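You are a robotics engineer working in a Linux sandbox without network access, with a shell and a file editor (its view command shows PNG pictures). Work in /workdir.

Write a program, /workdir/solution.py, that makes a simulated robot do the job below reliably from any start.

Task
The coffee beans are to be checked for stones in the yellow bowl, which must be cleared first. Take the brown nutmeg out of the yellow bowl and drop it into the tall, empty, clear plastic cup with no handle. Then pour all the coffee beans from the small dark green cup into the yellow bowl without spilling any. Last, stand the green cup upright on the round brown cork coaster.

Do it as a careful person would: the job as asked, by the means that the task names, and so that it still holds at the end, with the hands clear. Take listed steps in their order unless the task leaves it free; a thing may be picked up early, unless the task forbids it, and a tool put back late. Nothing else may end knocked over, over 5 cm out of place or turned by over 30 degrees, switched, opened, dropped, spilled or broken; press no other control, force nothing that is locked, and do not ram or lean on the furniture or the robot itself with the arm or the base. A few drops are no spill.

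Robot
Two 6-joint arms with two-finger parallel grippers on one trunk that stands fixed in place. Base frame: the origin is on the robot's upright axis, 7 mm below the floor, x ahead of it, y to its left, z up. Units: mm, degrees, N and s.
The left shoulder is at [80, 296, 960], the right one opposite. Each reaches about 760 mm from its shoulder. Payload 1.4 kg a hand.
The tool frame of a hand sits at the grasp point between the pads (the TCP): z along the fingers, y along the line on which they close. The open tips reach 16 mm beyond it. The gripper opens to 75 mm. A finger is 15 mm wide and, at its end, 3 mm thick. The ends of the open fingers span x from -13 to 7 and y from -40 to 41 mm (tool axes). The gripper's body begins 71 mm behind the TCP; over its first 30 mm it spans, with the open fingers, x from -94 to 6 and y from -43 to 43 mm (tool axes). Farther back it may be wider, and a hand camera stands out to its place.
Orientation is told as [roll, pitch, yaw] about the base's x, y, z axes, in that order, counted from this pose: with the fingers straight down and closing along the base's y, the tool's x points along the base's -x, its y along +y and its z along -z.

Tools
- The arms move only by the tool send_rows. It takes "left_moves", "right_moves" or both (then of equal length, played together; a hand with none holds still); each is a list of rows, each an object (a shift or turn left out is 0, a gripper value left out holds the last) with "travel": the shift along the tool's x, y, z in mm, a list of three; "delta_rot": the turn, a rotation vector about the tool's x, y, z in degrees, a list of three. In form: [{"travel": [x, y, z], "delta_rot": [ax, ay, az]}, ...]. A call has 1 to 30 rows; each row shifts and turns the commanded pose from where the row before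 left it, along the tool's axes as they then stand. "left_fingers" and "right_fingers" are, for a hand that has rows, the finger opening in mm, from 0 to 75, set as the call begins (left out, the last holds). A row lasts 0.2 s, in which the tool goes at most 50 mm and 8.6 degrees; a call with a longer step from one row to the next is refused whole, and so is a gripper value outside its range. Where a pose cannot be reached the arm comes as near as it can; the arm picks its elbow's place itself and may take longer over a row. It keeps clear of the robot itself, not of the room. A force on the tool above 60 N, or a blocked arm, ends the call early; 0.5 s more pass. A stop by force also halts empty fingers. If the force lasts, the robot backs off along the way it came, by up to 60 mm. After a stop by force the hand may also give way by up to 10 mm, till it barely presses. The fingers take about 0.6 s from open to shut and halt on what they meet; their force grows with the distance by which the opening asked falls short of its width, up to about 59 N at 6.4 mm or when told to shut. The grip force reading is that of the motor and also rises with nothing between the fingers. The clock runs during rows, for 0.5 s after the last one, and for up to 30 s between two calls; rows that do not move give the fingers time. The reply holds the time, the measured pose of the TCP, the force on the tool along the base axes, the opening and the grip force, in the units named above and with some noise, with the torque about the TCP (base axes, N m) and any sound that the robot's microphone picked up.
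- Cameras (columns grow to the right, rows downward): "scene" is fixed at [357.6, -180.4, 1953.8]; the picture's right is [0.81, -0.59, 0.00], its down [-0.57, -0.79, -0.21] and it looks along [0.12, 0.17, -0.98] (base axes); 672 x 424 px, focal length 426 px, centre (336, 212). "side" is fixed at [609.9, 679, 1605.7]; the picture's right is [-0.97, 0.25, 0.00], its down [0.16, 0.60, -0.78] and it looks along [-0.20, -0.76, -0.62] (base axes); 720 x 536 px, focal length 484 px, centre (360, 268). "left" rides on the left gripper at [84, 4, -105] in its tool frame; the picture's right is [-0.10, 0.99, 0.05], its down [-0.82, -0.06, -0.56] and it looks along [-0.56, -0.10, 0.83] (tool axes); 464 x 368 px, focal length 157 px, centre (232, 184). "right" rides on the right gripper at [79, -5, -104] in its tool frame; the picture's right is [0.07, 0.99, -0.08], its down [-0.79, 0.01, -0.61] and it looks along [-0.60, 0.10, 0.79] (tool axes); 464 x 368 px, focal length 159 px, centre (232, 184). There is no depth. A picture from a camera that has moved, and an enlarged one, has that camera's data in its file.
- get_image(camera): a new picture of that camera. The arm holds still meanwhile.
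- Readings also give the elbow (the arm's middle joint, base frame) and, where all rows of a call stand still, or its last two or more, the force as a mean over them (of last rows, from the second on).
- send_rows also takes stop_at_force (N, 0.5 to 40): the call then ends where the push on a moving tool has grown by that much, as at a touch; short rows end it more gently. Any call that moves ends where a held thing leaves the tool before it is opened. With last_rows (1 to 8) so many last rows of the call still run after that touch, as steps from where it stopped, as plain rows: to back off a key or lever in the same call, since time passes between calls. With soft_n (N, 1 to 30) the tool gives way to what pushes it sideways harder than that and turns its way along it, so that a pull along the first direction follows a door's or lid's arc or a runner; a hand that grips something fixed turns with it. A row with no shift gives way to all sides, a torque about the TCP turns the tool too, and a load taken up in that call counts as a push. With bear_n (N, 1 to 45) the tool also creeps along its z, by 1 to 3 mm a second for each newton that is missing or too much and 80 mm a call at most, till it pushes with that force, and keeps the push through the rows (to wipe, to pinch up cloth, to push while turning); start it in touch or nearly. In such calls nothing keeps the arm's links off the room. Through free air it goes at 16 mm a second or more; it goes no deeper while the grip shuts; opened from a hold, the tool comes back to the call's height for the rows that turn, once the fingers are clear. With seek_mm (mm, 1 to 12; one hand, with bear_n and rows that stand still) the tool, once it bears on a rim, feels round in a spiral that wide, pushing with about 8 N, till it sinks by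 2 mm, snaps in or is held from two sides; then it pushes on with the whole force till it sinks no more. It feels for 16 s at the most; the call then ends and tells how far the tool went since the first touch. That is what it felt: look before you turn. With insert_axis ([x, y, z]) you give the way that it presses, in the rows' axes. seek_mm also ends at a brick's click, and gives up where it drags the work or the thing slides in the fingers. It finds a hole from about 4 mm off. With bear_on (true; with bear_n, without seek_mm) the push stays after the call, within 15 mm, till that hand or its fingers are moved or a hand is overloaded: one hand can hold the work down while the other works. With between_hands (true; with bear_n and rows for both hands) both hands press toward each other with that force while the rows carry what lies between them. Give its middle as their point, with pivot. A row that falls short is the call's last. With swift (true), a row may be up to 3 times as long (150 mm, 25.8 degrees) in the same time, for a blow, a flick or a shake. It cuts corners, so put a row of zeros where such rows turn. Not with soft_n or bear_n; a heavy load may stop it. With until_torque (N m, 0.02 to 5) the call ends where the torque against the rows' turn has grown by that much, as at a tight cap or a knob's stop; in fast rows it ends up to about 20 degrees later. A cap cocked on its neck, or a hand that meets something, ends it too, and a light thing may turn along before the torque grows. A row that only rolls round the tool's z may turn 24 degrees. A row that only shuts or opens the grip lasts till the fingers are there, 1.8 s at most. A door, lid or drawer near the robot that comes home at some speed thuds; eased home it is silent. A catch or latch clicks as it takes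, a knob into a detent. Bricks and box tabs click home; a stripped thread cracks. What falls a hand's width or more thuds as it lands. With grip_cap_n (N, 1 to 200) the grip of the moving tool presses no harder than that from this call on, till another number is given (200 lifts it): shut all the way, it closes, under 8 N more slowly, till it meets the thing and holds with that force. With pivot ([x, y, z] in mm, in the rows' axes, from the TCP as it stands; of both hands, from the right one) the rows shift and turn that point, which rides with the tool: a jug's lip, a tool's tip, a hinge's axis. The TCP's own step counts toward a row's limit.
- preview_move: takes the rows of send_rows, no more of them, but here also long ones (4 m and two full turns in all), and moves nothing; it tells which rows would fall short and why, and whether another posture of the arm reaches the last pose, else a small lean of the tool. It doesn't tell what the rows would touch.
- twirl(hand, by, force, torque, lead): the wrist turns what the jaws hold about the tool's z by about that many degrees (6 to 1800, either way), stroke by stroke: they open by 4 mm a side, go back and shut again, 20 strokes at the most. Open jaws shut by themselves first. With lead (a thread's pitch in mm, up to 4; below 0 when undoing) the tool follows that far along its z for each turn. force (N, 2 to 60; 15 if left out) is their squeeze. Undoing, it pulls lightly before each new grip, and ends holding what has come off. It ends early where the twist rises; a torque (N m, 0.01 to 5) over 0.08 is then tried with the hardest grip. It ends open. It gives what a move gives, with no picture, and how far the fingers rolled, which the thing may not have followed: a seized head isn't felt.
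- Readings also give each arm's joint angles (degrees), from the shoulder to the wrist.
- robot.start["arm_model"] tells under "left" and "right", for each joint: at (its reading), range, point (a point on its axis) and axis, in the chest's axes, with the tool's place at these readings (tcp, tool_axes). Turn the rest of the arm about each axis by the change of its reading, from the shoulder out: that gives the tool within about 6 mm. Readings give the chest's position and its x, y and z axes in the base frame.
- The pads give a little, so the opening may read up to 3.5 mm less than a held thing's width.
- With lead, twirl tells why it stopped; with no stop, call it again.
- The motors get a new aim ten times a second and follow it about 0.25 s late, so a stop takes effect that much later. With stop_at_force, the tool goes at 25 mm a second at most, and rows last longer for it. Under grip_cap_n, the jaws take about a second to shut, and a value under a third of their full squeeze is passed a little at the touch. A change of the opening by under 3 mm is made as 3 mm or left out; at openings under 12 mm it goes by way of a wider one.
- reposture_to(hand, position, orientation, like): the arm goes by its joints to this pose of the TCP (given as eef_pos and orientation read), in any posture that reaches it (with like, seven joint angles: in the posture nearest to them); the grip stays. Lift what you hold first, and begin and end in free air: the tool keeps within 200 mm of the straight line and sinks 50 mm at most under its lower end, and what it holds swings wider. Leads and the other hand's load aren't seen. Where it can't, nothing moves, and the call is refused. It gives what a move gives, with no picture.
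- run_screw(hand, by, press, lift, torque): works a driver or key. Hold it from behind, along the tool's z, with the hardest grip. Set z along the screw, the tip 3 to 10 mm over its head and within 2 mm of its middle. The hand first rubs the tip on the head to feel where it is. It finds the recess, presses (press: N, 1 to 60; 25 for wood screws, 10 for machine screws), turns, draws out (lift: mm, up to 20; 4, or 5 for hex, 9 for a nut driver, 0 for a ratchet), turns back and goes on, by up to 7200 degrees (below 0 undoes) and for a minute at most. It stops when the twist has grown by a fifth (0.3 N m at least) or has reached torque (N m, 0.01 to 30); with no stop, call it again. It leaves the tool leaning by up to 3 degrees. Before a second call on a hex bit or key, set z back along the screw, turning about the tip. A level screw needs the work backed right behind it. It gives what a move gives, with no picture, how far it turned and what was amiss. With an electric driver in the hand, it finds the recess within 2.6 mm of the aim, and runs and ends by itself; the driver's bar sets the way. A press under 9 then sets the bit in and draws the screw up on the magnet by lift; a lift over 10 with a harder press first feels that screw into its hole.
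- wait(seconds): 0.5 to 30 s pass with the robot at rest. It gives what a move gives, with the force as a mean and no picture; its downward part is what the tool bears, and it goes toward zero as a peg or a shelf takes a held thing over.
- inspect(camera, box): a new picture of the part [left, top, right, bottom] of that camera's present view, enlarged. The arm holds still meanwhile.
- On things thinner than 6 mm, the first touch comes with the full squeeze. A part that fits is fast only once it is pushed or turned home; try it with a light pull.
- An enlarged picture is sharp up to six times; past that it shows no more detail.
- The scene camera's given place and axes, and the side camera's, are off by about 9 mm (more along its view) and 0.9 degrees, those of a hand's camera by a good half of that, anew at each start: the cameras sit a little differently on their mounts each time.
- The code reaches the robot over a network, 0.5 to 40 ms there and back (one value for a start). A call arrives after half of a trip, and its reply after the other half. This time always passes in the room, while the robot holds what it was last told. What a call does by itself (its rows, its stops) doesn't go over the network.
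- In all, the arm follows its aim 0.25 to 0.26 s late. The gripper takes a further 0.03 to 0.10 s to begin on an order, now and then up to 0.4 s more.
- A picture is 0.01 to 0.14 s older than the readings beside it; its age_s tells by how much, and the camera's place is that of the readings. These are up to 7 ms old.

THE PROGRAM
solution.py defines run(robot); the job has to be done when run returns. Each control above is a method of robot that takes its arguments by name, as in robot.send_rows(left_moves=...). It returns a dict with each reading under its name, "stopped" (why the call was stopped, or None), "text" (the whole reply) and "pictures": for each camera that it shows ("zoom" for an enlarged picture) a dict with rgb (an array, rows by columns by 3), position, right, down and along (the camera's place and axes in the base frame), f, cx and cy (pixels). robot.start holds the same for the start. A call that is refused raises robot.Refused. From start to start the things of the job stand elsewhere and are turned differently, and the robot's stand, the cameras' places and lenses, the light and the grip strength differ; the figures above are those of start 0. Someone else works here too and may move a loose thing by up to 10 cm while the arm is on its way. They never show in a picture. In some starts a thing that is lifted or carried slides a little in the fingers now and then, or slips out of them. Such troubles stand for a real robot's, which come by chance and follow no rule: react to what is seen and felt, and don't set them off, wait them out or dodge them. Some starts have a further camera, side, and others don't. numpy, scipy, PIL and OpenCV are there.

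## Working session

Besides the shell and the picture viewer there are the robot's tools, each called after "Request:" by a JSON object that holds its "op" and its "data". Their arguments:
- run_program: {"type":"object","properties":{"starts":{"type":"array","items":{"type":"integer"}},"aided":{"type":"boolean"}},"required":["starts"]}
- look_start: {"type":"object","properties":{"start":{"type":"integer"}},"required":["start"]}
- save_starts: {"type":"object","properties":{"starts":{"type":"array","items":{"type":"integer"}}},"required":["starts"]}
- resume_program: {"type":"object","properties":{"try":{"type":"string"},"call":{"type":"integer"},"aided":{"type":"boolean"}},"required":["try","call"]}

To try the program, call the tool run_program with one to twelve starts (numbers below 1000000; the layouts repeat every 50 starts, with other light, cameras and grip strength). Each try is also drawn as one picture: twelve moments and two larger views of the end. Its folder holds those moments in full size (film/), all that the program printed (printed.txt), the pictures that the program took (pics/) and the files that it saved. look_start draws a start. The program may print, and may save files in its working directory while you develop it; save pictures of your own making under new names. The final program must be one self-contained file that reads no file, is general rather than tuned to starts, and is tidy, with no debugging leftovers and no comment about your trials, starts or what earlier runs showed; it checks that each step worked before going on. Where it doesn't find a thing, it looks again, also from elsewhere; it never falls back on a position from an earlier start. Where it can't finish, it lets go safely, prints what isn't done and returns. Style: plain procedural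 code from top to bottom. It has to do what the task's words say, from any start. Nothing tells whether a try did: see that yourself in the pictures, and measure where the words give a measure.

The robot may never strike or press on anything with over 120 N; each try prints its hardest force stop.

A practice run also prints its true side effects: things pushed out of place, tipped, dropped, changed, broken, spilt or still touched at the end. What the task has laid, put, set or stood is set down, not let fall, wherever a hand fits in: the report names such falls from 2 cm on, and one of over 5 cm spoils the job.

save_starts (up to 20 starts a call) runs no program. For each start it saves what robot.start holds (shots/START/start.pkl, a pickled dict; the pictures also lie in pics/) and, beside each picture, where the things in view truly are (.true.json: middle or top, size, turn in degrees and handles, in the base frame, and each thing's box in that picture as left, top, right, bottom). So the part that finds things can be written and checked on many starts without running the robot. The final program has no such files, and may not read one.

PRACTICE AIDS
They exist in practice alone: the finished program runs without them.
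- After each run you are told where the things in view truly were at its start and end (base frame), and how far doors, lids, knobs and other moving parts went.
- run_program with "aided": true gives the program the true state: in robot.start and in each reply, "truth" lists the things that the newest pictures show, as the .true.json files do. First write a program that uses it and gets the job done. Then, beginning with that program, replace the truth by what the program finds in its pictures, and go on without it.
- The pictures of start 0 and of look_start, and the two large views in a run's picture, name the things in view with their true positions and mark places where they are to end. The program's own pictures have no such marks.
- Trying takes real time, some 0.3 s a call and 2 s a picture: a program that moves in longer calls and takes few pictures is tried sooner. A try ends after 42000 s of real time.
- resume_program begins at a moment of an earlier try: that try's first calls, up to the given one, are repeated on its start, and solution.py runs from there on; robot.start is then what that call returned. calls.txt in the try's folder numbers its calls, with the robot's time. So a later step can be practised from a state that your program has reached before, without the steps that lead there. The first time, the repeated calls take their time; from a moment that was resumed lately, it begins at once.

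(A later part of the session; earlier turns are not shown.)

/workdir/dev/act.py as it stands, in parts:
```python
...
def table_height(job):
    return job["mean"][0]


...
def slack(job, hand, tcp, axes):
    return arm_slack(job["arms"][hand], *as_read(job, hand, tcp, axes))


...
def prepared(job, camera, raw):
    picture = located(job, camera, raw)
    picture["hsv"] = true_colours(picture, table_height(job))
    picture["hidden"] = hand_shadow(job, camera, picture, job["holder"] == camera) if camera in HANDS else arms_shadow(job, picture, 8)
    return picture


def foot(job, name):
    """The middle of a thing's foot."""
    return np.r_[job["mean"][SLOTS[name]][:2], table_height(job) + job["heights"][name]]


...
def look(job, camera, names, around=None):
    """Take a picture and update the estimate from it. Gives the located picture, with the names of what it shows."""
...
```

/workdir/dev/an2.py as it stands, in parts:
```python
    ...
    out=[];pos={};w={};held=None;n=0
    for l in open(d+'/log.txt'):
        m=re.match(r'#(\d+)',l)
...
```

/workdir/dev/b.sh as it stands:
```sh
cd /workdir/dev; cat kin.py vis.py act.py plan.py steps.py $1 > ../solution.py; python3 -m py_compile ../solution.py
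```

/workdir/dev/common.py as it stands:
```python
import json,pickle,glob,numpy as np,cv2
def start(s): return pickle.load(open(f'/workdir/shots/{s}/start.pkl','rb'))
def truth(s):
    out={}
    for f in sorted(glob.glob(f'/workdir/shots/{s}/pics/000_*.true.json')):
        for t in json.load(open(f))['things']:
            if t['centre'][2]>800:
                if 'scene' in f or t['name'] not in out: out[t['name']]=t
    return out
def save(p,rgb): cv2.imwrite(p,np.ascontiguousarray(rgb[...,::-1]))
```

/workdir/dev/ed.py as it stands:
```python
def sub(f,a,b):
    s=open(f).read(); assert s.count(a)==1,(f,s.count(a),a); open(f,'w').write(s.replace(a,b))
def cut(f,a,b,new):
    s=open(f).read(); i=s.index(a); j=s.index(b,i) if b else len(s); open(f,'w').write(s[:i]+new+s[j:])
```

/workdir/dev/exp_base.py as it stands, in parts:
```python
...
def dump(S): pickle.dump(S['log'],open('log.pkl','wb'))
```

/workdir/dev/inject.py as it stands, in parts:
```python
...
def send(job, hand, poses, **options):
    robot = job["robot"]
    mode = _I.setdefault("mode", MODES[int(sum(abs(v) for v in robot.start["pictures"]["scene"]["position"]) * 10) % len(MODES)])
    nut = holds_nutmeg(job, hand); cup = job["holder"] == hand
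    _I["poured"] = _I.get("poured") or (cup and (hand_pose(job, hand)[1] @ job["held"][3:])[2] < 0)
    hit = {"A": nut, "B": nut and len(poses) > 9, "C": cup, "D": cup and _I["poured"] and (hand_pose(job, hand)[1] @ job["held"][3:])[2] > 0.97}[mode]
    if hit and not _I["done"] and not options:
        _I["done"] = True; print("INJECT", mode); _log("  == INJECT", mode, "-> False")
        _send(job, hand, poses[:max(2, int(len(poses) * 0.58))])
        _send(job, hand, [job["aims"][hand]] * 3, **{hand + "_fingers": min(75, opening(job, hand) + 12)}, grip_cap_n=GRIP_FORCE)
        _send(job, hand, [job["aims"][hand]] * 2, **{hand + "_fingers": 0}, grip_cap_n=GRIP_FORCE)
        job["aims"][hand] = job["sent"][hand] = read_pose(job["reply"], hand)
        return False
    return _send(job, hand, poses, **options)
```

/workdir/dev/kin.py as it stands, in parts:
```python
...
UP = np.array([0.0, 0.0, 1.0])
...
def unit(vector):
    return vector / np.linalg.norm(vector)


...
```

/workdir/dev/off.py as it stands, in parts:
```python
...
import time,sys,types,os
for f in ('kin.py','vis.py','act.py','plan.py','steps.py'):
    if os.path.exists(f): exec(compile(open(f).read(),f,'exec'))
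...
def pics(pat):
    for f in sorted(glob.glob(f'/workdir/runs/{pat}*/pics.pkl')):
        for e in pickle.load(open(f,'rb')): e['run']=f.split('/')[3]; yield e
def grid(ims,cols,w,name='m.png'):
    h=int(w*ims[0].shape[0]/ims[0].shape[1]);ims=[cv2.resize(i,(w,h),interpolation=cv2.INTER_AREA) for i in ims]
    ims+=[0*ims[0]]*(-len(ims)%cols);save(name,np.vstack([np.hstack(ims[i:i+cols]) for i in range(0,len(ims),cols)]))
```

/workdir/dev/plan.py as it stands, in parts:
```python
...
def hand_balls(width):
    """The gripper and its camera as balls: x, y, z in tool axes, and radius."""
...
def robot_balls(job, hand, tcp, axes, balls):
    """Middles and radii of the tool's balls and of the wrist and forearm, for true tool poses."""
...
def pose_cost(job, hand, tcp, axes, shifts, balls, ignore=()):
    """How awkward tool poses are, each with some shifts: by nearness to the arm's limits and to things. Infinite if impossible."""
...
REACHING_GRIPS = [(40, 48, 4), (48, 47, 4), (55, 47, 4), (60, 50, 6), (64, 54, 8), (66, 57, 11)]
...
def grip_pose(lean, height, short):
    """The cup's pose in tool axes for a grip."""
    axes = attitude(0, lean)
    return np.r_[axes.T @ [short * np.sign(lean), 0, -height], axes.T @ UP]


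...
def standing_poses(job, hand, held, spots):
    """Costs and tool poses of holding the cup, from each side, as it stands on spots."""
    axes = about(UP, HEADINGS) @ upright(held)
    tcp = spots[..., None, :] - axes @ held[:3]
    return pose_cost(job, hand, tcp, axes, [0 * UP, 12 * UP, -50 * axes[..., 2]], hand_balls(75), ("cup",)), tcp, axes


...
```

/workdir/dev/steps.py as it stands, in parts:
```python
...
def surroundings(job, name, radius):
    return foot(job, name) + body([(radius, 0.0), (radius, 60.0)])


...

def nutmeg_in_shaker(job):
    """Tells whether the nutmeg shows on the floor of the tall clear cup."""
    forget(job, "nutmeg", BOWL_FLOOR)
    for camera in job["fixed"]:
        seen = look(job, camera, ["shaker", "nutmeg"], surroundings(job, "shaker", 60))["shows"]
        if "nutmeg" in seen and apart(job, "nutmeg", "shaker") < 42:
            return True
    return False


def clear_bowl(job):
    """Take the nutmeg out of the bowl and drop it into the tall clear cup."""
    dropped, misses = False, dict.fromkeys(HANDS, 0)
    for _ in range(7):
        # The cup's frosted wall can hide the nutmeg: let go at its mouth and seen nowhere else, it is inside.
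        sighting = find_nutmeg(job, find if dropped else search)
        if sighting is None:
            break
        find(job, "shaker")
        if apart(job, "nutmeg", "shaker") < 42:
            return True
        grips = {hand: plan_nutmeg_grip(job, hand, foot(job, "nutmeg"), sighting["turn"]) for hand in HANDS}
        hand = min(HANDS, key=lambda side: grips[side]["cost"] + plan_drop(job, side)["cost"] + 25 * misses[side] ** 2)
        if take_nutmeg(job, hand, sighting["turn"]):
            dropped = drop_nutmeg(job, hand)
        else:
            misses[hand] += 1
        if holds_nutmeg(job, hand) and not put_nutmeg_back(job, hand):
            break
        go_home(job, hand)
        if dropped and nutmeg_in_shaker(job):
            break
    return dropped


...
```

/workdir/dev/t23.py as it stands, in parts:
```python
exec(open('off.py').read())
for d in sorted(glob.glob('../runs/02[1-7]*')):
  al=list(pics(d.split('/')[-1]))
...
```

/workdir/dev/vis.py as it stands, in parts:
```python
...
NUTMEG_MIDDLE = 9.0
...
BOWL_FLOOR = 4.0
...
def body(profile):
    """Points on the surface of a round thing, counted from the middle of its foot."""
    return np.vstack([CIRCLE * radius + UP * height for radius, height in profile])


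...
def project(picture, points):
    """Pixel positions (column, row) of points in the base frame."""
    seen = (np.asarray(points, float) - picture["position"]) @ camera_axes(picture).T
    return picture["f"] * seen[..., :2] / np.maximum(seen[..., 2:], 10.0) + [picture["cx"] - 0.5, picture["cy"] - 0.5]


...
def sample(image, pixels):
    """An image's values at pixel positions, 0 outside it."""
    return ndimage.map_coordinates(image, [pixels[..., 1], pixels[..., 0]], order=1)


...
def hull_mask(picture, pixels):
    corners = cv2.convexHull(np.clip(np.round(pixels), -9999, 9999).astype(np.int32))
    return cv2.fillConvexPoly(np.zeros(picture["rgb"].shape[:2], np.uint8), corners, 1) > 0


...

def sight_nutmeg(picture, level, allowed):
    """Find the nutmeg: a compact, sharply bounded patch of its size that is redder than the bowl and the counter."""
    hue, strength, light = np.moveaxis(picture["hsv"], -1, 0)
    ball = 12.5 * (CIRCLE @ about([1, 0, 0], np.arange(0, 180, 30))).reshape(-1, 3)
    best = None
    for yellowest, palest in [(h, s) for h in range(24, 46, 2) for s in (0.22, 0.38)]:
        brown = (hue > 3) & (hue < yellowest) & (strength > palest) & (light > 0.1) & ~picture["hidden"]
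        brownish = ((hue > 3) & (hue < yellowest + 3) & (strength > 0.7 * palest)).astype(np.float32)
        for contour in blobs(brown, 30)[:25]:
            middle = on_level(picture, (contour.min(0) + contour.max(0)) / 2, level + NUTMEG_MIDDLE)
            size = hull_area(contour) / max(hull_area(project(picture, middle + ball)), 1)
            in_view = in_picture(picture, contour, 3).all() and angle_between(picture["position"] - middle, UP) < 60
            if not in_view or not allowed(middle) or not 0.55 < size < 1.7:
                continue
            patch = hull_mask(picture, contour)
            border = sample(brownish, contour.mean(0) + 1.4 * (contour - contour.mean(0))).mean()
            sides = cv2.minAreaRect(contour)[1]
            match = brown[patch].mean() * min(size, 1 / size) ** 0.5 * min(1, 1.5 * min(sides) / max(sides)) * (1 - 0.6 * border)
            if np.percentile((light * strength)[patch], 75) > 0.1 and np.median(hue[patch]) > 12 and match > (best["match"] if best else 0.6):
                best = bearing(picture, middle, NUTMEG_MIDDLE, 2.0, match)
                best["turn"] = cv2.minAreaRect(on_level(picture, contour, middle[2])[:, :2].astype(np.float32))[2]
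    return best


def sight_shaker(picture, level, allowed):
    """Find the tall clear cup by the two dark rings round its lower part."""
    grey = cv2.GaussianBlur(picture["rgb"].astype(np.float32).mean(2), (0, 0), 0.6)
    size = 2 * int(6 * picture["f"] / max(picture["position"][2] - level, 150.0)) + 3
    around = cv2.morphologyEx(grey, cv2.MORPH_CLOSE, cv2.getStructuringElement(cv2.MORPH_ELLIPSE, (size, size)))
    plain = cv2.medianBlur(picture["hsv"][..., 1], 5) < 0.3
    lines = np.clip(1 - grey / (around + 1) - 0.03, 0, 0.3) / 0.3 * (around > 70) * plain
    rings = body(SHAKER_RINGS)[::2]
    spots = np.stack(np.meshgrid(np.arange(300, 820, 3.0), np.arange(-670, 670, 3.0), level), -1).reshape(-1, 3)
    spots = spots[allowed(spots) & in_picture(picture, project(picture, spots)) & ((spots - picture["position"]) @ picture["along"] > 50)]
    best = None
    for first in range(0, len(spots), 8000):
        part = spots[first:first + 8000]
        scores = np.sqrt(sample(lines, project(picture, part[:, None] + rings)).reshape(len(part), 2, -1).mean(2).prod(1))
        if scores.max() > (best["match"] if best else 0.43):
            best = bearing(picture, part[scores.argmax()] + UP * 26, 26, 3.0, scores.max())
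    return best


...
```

View /workdir/dev/m.png

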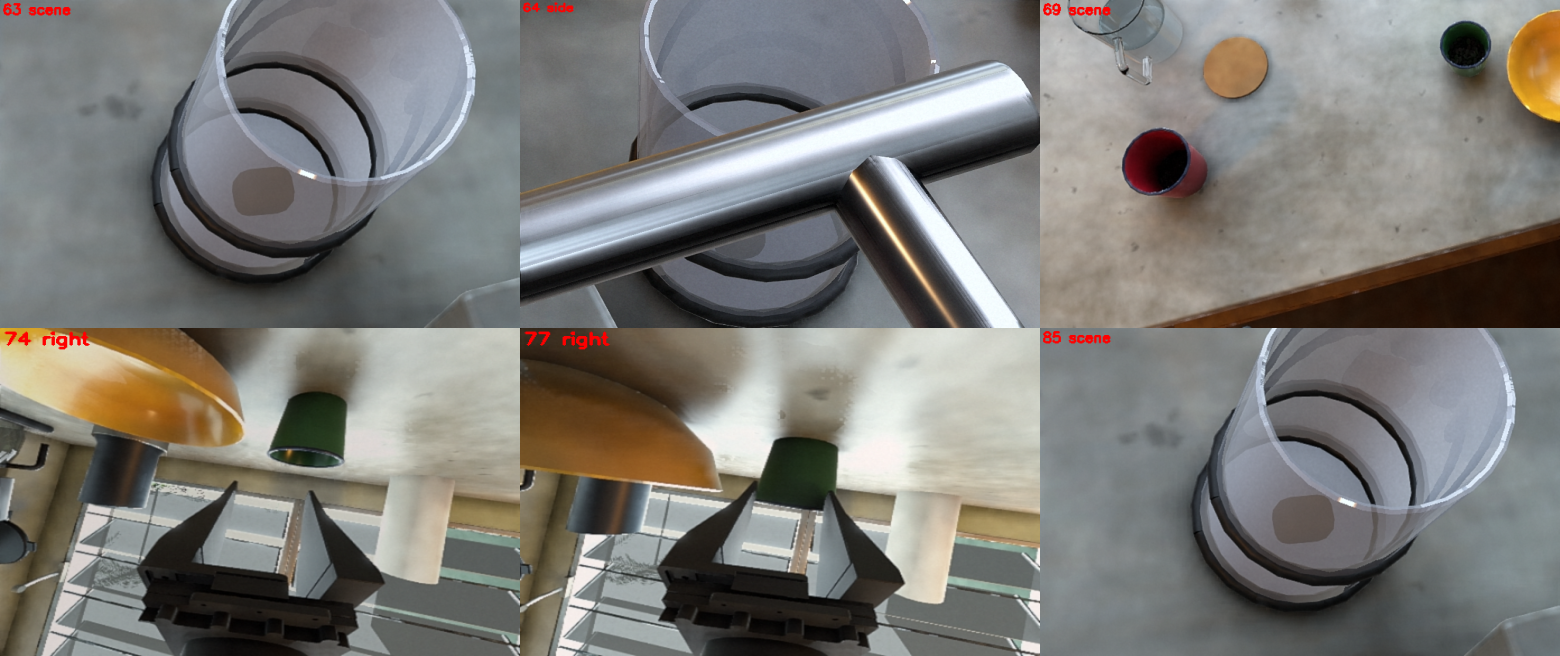

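```bash
cd /workdir/dev && cat > t24.py <<'E'
exec(open('off.py').read())
import re
def warm_area(picture, spot,th):
    per_mm = picture["f"] / np.linalg.norm(spot - picture["position"])
    red, _, blue = np.moveaxis(cv2.GaussianBlur(picture["rgb"].astype(np.float32), (0, 0), per_mm), -1, 0) 
    floor = hull_mask(picture, project(picture, spot + body([(38.0, 4.0),(38.,20.)]))) & ~picture["hidden"]
    warmth = (red - blue) / (red + blue + 40)
    w=floor & (warmth > np.median(warmth[floor]) + th)
    k=int(9*per_mm)|1
    w=cv2.morphologyEx(w.astype(np.uint8),cv2.MORPH_OPEN,cv2.getStructuringElement(cv2.MORPH_ELLIPSE,(k,k)))
    return w.sum() / per_mm ** 2
R=[];ims=[]
for d in sorted(glob.glob('../runs/02[1-7]*')+glob.glob('../runs/031*')):
    L=open(d+'/log.txt').read().split('\n')
    neg=[int(L[i-1].split()[0][1:]) for i,l in enumerate(L) if '== find (shaker) -> .' in l][1:2]
    i=[i for i,l in enumerate(L) if '== nutmeg_in_shaker' in l]
    if not i: continue
    pos=[int(l.split()[0][1:]) for l in L[i[0]-2:i[0]] if 'LOOK' in l];o=[]
    for e in pics(d.split('/')[-1]):
        if e['n'] in neg+pos:
            job=e['job'];p=prepared(job,e['cam'],e['pic'])
            a=[int(warm_area(p,foot(job,'shaker'),th)) for th in (.03,.045)];o.append(a)
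            if (e['n'] in neg and a[0]>100) or (e['n']==pos[0] and a[0]<150): ims.append(p['rgb'])
    R.append(f"{d[-4:]}{'T' if 'True' in L[i[0]] else 'F'}{o}".replace(' ',''))
print(' '.join(R));grid(ims[:12],4,380)
E
python3 t24.py; grep -h -o "LOOK [a-z]* nutmeg([0-9.]*)\[[^]]*\]" ../runs/029*/log.txt
```

```text
1000F[[0,0],[306,209],[339,0]] 1001T[[970,557],[1404,925]] 1002T[[551,140],[1037,595]] 1003F[[847,398],[254,92],[35,0]] 1004T[[661,349],[621,380]] 1005T[[256,0],[744,512]] 1006T[[233,0],[1448,1149]] 1007F[[1736,1381],[1676,1299],[670,237]] 1009T[[0,0],[587,508]] 1010T[[0,0],[436,414]] 1011F[[0,0],[203,131],[731,322]] 1014T[[92,0],[718,520]] 1015T[[705,291],[1117,659]] 1017T[[0,0],[508,486]] 1018T[[471,274],[1308,1159]] 1019T[[0,0],[413,379]] 1020F[[0,0],[309,263],[1523,941]] 1021F[[311,215],[537,342],[0,0]] 1022T[[0,0],[652,622]] 1023F[[0,0],[251,145],[230,81]] 1024T[[513,92],[898,515]] 1011F[[0,0],[455,274],[927,350]] 1013T[[0,0],[509,448],[519,492]] 1011F[[0,0],[502,444],[981,351]] 1025T[[738,505],[1334,1089]] 1026T[[1390,1177],[1357,947]] 1027F[[67,0],[1237,981],[1572,1482]] 1028F[[0,0],[240,184],[823,553]] 1029T[[0,0],[630,504]] 1030T[[0,0],[505,470]] 1031T[[0,0],[510,486]] 1032T[[555,0],[1092,494]] 1033T[[0,0],[576,523]] 1034T[[1311,107],[403,302]] 1035T[[1079,730],[1559,1222]] 1036F[[1363,622],[1565,1235],[365,273]] 1035T[[1086,815],[1253,1052]] 1037T[[1165,349],[629,280]] 1038T[[899,773],[1375,1209]] 1039F[[0,0],[249,237],[0,0]] 1040T[[0,0],[445,395]] 1042T[[468,438],[465,437]] 1043F[[0,0],[459,221],[662,305]] 1044F[[1220,969],[1369,1008],[849,227]] 1045T[[401,0],[498,350]] 1046F[[1057,349],[1199,585],[0,0]] 1047T[[0,0],[581,555]] 1048F[[0,0],[414,217],[123,0]] 2001F[[0,0],[438,367],[859,608]] 2003T[[365,0],[1251,520]] 2008T[[1011,806],[1312,1060]]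 2012F[[365,261],[757,679],[352,325]] 2016T[[0,0],[411,390]] 2019F[[488,72],[334,0],[758,494]] 2022T[[0,0],[638,611]] 2027F[[1233,892],[1456,1007],[0,0]] 2031F[[0,0],[237,186],[0,0]] 2036T[[0,0],[442,388]] 2041T[[779,720],[811,772]] 2049F[[0,0],[528,476],[719,316]]
LOOK scene nutmeg(0.97)[542.9 -84.9]
LOOK right nutmeg(0.94)[543.5 -87. ]
LOOK right nutmeg(0.94)[544.1 -87.5]
LOOK scene nutmeg(0.96)[ 542.4 -222.8]
LOOK right nutmeg(0.98)[ 542.1 -224.7]
LOOK right nutmeg(0.97)[ 542.1 -224.4]
LOOK scene nutmeg(0.79)[597.8   2.9]
LOOK right nutmeg(0.81)[593.7  -0.9]
LOOK scene nutmeg(0.89)[ 572.  -127.1]
LOOK side nutmeg(0.92)[ 567.2 -128.2]
LOOK side nutmeg(0.92)[ 566.9 -128.1]
```

View /workdir/dev/m.png

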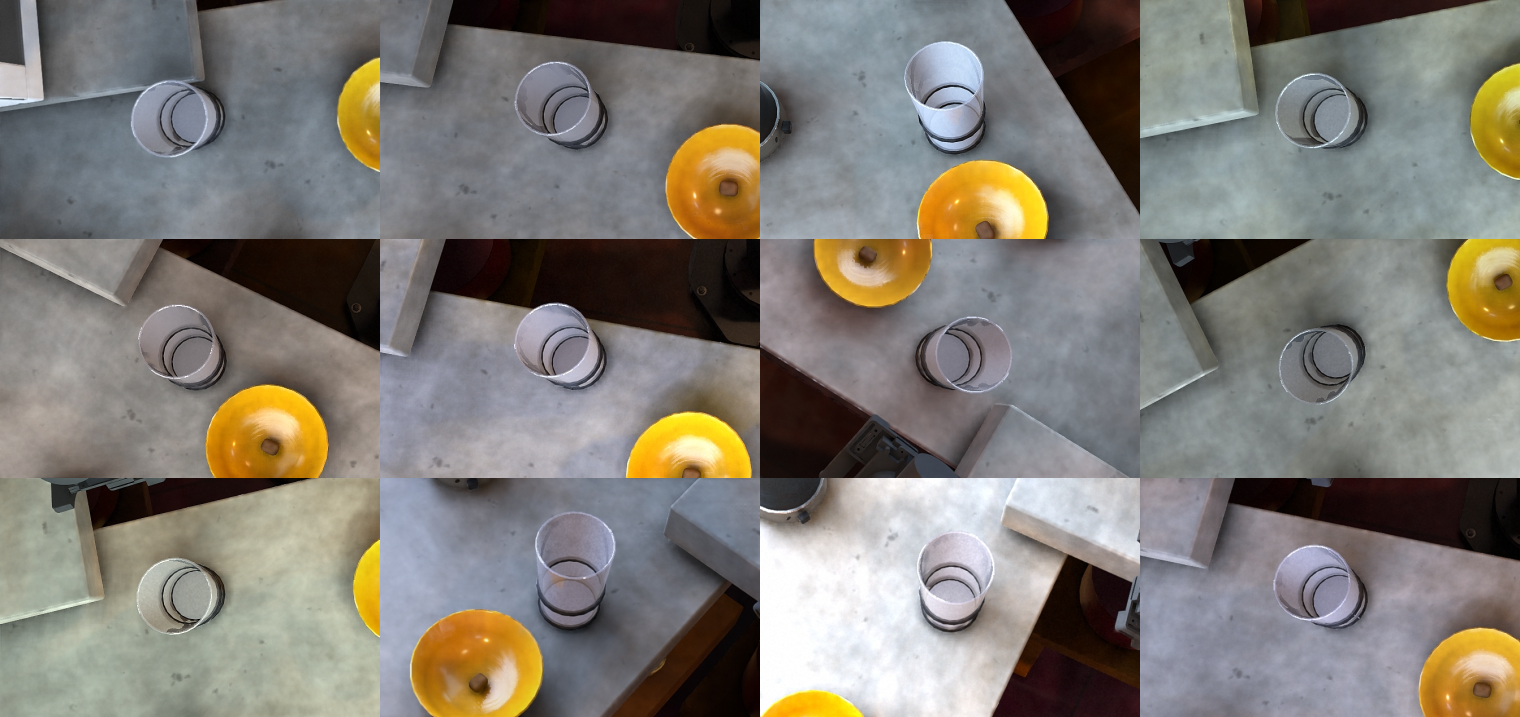

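```bash
cd /workdir/dev && cat > t25.py <<'E'
exec(open('off.py').read())
D=[]
for d in sorted(glob.glob('../runs/02[1-7]*')+glob.glob('../runs/031*')):
    L=open(d+'/log.txt').read().split('\n')
    neg=[int(L[i-1].split()[0][1:]) for i,l in enumerate(L) if '== find (shaker) -> .' in l][1:2]
    i=[i for i,l in enumerate(L) if '== nutmeg_in_shaker' in l]
    if not i: continue
    pos=[int(l.split()[0][1:]) for l in L[i[0]-2:i[0]] if 'LOOK scene' in l]
    for e in pics(d.split('/')[-1]):
        if e['n'] in neg+pos:
            job=e['job'];p=prepared(job,e['cam'],e['pic']);D.append((d[-4:],e['n'] in pos,'True' in L[i[0]],p,foot(job,'shaker')))
pickle.dump(D,open('/tmp/sh.pkl','wb'))
E
python3 t25.py; cat > t26.py <<'E'
exec(open('off.py').read())
D=pickle.load(open('/tmp/sh.pkl','rb'))
def score(picture, spot,mode):
    offsets = np.stack(np.meshgrid(np.arange(-60.0, 61), np.arange(-60.0, 61), BOWL_FLOOR+NUTMEG_MIDDLE), -1)[:, :, 0]
    away = np.linalg.norm(offsets[...,:2], axis=-1)
    red, green, blue = np.moveaxis(picture["rgb"].astype(np.float32), -1, 0)
    w={0:(red-blue)/(red+blue+40),1:(green-blue)/(green+blue+40),2:(red+green-2*blue)/(red+green+2*blue+80),3:(red-blue)/np.median(red+blue)}[mode]
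    warmth=sample(w,project(picture,spot+offsets))
    warmth=cv2.GaussianBlur(warmth,(0,0),1)
    sub=away[40:81,40:81]
    core=ndimage.percentile_filter(warmth[::2,::2],30,footprint=sub[::2,::2]<9)
    ring=ndimage.percentile_filter(warmth[::2,::2],80,footprint=abs(sub[::2,::2]-19)<1.5)
    return (core-ring)[away[::2,::2]<32].max()
for mode in range(4):
    S=np.array([score(p,s,mode) for _,_,_,p,s in D]);pos=np.array([d[1] for d in D])
    print(mode,'neg',(np.sort(S[~pos])[-6:]*1000).round(),'pos',(np.sort(S[pos])[:12]*1000).round())
E
python3 t26.py
```

```text
0 neg [ 11.  14.  20.  64. 101. 155.] pos [-13.  -5.   0.   2.  20.  32.  33.  36.  36.  36.  41.  41.]
1 neg [ 4.  5.  6. 36. 54. 92.] pos [-8. -1.  1.  3. 10. 19. 20. 22. 23. 25. 26. 26.]
2 neg [  8.   9.  13.  52.  79. 129.] pos [-11.  -3.   1.   3.  16.  25.  27.  29.  29.  31.  33.  34.]
3 neg [ 15.  22.  27.  83. 118. 180.] pos [-19. -12.   1.   7.  23.  25.  33.  34.  34.  36.  37.  37.]
```

```bash
cd /workdir/dev && cat >> t26.py <<'E'
ims=[]
for n,pos,T,p,s in D:
    v=score(p,s,1)
    if (v>.015)!=pos: print(n,pos,T,round(v,3));ims.append(p['rgb'])
grid(ims,4,380)
E
sed -i 's/for mode in range(4)/for mode in []/' t26.py; python3 t26.py
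```

```text
1003 True False 0.003
1007 True False 0.01
1021 False False 0.036
1027 True False -0.001
1044 True False -0.008
2012 False False 0.092
2019 True False 0.001
2041 False True 0.054
```

View /workdir/dev/m.png

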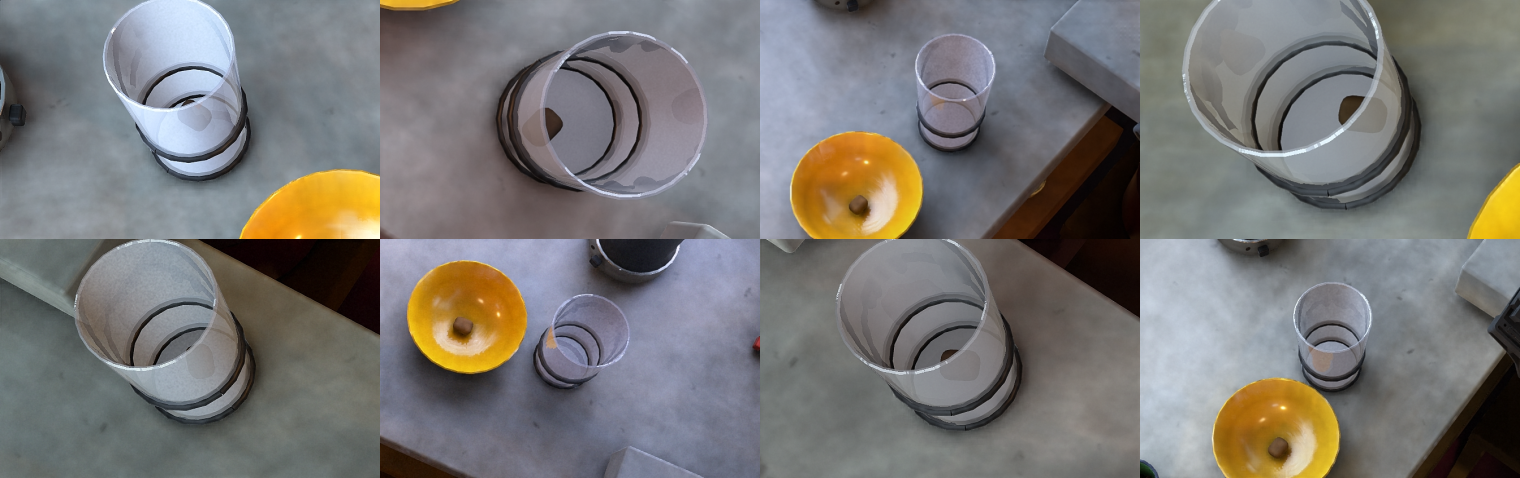

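```bash
cd /workdir/dev && python3 - <<'E'
from ed import *
sub('vis.py','def sight_shaker(','''def veiled_nutmeg(picture, spot):
    """Tells whether a patch of the nutmeg's size near a spot is both yellower and darker than what lies round it."""
    offsets = np.stack(np.meshgrid(np.arange(-60.0, 61, 2), np.arange(-60.0, 61, 2), 0), -1)[:, :, 0]
    away, pixels = np.linalg.norm(offsets, axis=-1), project(picture, spot + offsets)
    smooth = cv2.GaussianBlur(picture["rgb"].astype(np.float32), (0, 0), picture["f"] / np.linalg.norm(spot - picture["position"]))
    red, green, blue = (sample(smooth[..., k], pixels) for k in range(3))

    def contrast(values, inner, outer):
        return (ndimage.percentile_filter(values, inner, footprint=away[20:41, 20:41] < 9)
                - ndimage.percentile_filter(values, outer, footprint=np.abs(away[20:41, 20:41] - 19) < 1.5))

    return ((contrast((green - blue) / (green + blue + 40), 30, 80) > 0.012) & (contrast(red, 50, 70) < 0) & (away < 32)).any()


def sight_shaker(''')
cut('steps.py','def nutmeg_in_shaker','def clear_bowl','''def nutmeg_in_shaker(job):
    """Tells whether the nutmeg shows on the floor of the tall clear cup."""
    for camera in job["fixed"]:
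        picture = look(job, camera, ["shaker"], surroundings(job, "shaker", 60))
        if veiled_nutmeg(picture, foot(job, "shaker") + (BOWL_FLOOR + NUTMEG_MIDDLE) * UP):
            return True
    return False


''')
E
cat > t27.py <<'E'
exec(open('off.py').read())
for n,pos,T,p,s in pickle.load(open('/tmp/sh.pkl','rb')):
    v=veiled_nutmeg(p,s+13*UP)
    if v!=pos: print(n,pos,T,v)
E
python3 t27.py; cat ../runs/02[1-9]*/log.txt ../runs/031*/log.txt | grep -o "LOOK [a-z]* nutmeg([0-9.]*)" | sed 's/LOOK //;s/nutmeg(//;s/)//;s/left/hand/;s/right/hand/' | python3 -c "
import sys,collections
d=collections.defaultdict(list)
for l in sys.stdin: a,b=l.split(); d[a].append(float(b))
for k,v in d.items(): print(k,len(v),sorted(v)[:14])"
```

```text
1003 True False False
1007 True False False
1021 False False True
1027 True False False
1044 True False False
2019 True False False
2041 False True True
scene 85 [0.6, 0.6, 0.65, 0.68, 0.71, 0.72, 0.72, 0.72, 0.73, 0.75, 0.77, 0.78, 0.79, 0.79]
hand 126 [0.63, 0.63, 0.65, 0.66, 0.66, 0.68, 0.69, 0.7, 0.71, 0.72, 0.72, 0.73, 0.74, 0.75]
side 5 [0.62, 0.64, 0.65, 0.92, 0.92]
```

```bash
cd /workdir/dev && sed -i 's/contrast(red, 50, 70) < 0/contrast(red, 50, 55) < 0/' vis.py && python3 t27.py; cat > t28.py <<'E'
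exec(open('off.py').read())
src=open('vis.py').read();src=src[src.index('def sight_nutmeg'):src.index('def veiled_nutmeg')]
exec(src.replace('''                best["turn"]''','''                best["s"]=np.median(strength[patch]);best["pal"]=palest
                best["turn"]'''))
R=[]
for d in sorted(glob.glob('../runs/02[1-9]*')+glob.glob('../runs/031*')):
    L=open(d+'/log.txt').read().split('\n')
    ns=[int(l.split()[0][1:]) for l in L if 'LOOK' in l and l.split()[3].startswith('nutmeg')][:6]
    for e in pics(d.split('/')[-1]):
        if e['n'] in ns:
            job=e['job'];p=prepared(job,e['cam'],e['pic']);f=sight_nutmeg(p,foot(job,'nutmeg')[2],partial(may_stand,job,'nutmeg'))
            if f: R.append((round(float(f['s']),2),round(float(f['match']),2),f['pal'],d[-4:],e['n'],e['cam']))
print(len(R),*sorted(R)[:14],sep='\n')
E
python3 t28.py
```

```text
1003 True False False
1007 True False False
1027 True False False
1044 True False False
2019 True False False
2041 False True True
201
(0.3, 0.71, 0.22, '2049', 74, 'right')
(0.31, 0.6, 0.22, '2049', 69, 'scene')
(0.46, 0.87, 0.22, '1017', 17, 'scene')
(0.47, 0.81, 0.22, '2016', 25, 'scene')
(0.47, 0.96, 0.38, '1042', 45, 'scene')
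(0.48, 0.92, 0.22, '1043', 70, 'side')
(0.49, 0.72, 0.38, '1003', 26, 'scene')
(0.49, 0.91, 0.22, '1001', 22, 'scene')
(0.49, 0.92, 0.22, '1043', 62, 'side')
(0.49, 0.95, 0.22, '1041', 20, 'scene')
(0.49, 0.95, 0.22, '1041', 50, 'scene')
(0.49, 0.96, 0.22, '1041', 69, 'scene')
(0.49, 0.98, 0.22, '1003', 22, 'scene')
(0.49, 0.98, 0.22, '1042', 57, 'right')
```

```bash
cd /workdir/dev && python3 - <<'E'
from ed import *
sub('vis.py','''            if np.percentile((light * strength)[patch], 75) > 0.1 and np.median(hue[patch]) > 12 and match > (best["match"] if best else 0.6):
''','''            vivid = np.percentile((light * strength)[patch], 75) > 0.1 and np.median(strength[patch]) > 0.38
            if vivid and np.median(hue[patch]) > 12 and match > (best["match"] if best else 0.6):
''')
E
cat > t29.py <<'E'
exec(open('off.py').read())
e=[e for e in pics('031_start2036') if e['n']==58][0];job=e['job'];hand='right'
held=np.r_[45.4,0,27.6,unit(np.array([-51.9,0,-23.5]))];job['held']=held
spot=np.array([650,-20,table_height(job)])
c,tcp,axes=standing_poses(job,hand,held,spot)
k=slack(job,hand,tcp,axes).argmax();print(c.min(),slack(job,hand,tcp,axes)[k])
m,r=robot_balls(job,hand,tcp[k],axes[k],hand_balls(75));print((m[:,2]-r-table_height(job)).round())
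for g in REACHING_GRIPS:
    c,tcp,axes=standing_poses(job,hand,grip_pose(*g),spot);m,r=robot_balls(job,hand,tcp[k],axes[k],hand_balls(75));print(g,(m[:,2]-r-table_height(job)).min().round(1),c.min())
E
python3 t29.py
```

```text
inf 71.48038586210919
[ 41.  54.  84.  67.  93. 118. 143.  41.  54.  84.  67.  93. 118. 143. 145. 145. 145. 111. 111. 111.  76.  76.  76. 144. 104. 117.  90.  72.  54.  35.  -1. 125. 170. 149. 171. 196. 221.]
(40, 48, 4) 32.9 inf
(48, 47, 4) 32.9 124.26066828321594
(55, 47, 4) 20.1 5.021557830378617
(60, 50, 6) 10.6 7.46058894422235
(64, 54, 8) 4.6 48.88027990217199
(66, 57, 11) 2.7 108.65059844642181
```

```bash
cd /workdir/dev && python3 - <<'E'
from ed import *
sub('plan.py','''    return pose_cost(job, hand, tcp, axes, [0 * UP, 12 * UP, -50 * axes[..., 2]], hand_balls(75), ("cup",)), tcp, axes
''','''    give = 8 * UP * (held is job["held"])  # a cup that has crept up in the fingers must still be set down
    return pose_cost(job, hand, tcp, axes, [give, 12 * UP, give - 50 * axes[..., 2]], hand_balls(75), ("cup",)), tcp, axes
''')
E
python3 t29.py | head -1; sh b.sh harness.py; ls ../runs/ | head -20 | tr '\n' ' '; cat ../runs/013_start108/calls.txt | tail -3; grep -l "towel" ../shots/8/* ../shots/8/pics/*.json 2>/dev/null; grep -h -o '"name": "[a-z ]*towel[^}]*' ../shots/*/pics/*.true.json ../shots/*/*.true.json 2>/dev/null | head -5
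```

```text
18.75721830843458 71.48038586210919
004_start0 005_start0 005_start1 005_start24 005_start9 006_start13 007_start13 008_start13 008_start2 009_start13 010_start100 010_start104 010_start108 010_start131 010_start136 010_start149 013_start108 017_start203 017_start211 017_start215 128 158.2 s inspect
129 160.6 s send_rows
130 162.9 s send_rows
```

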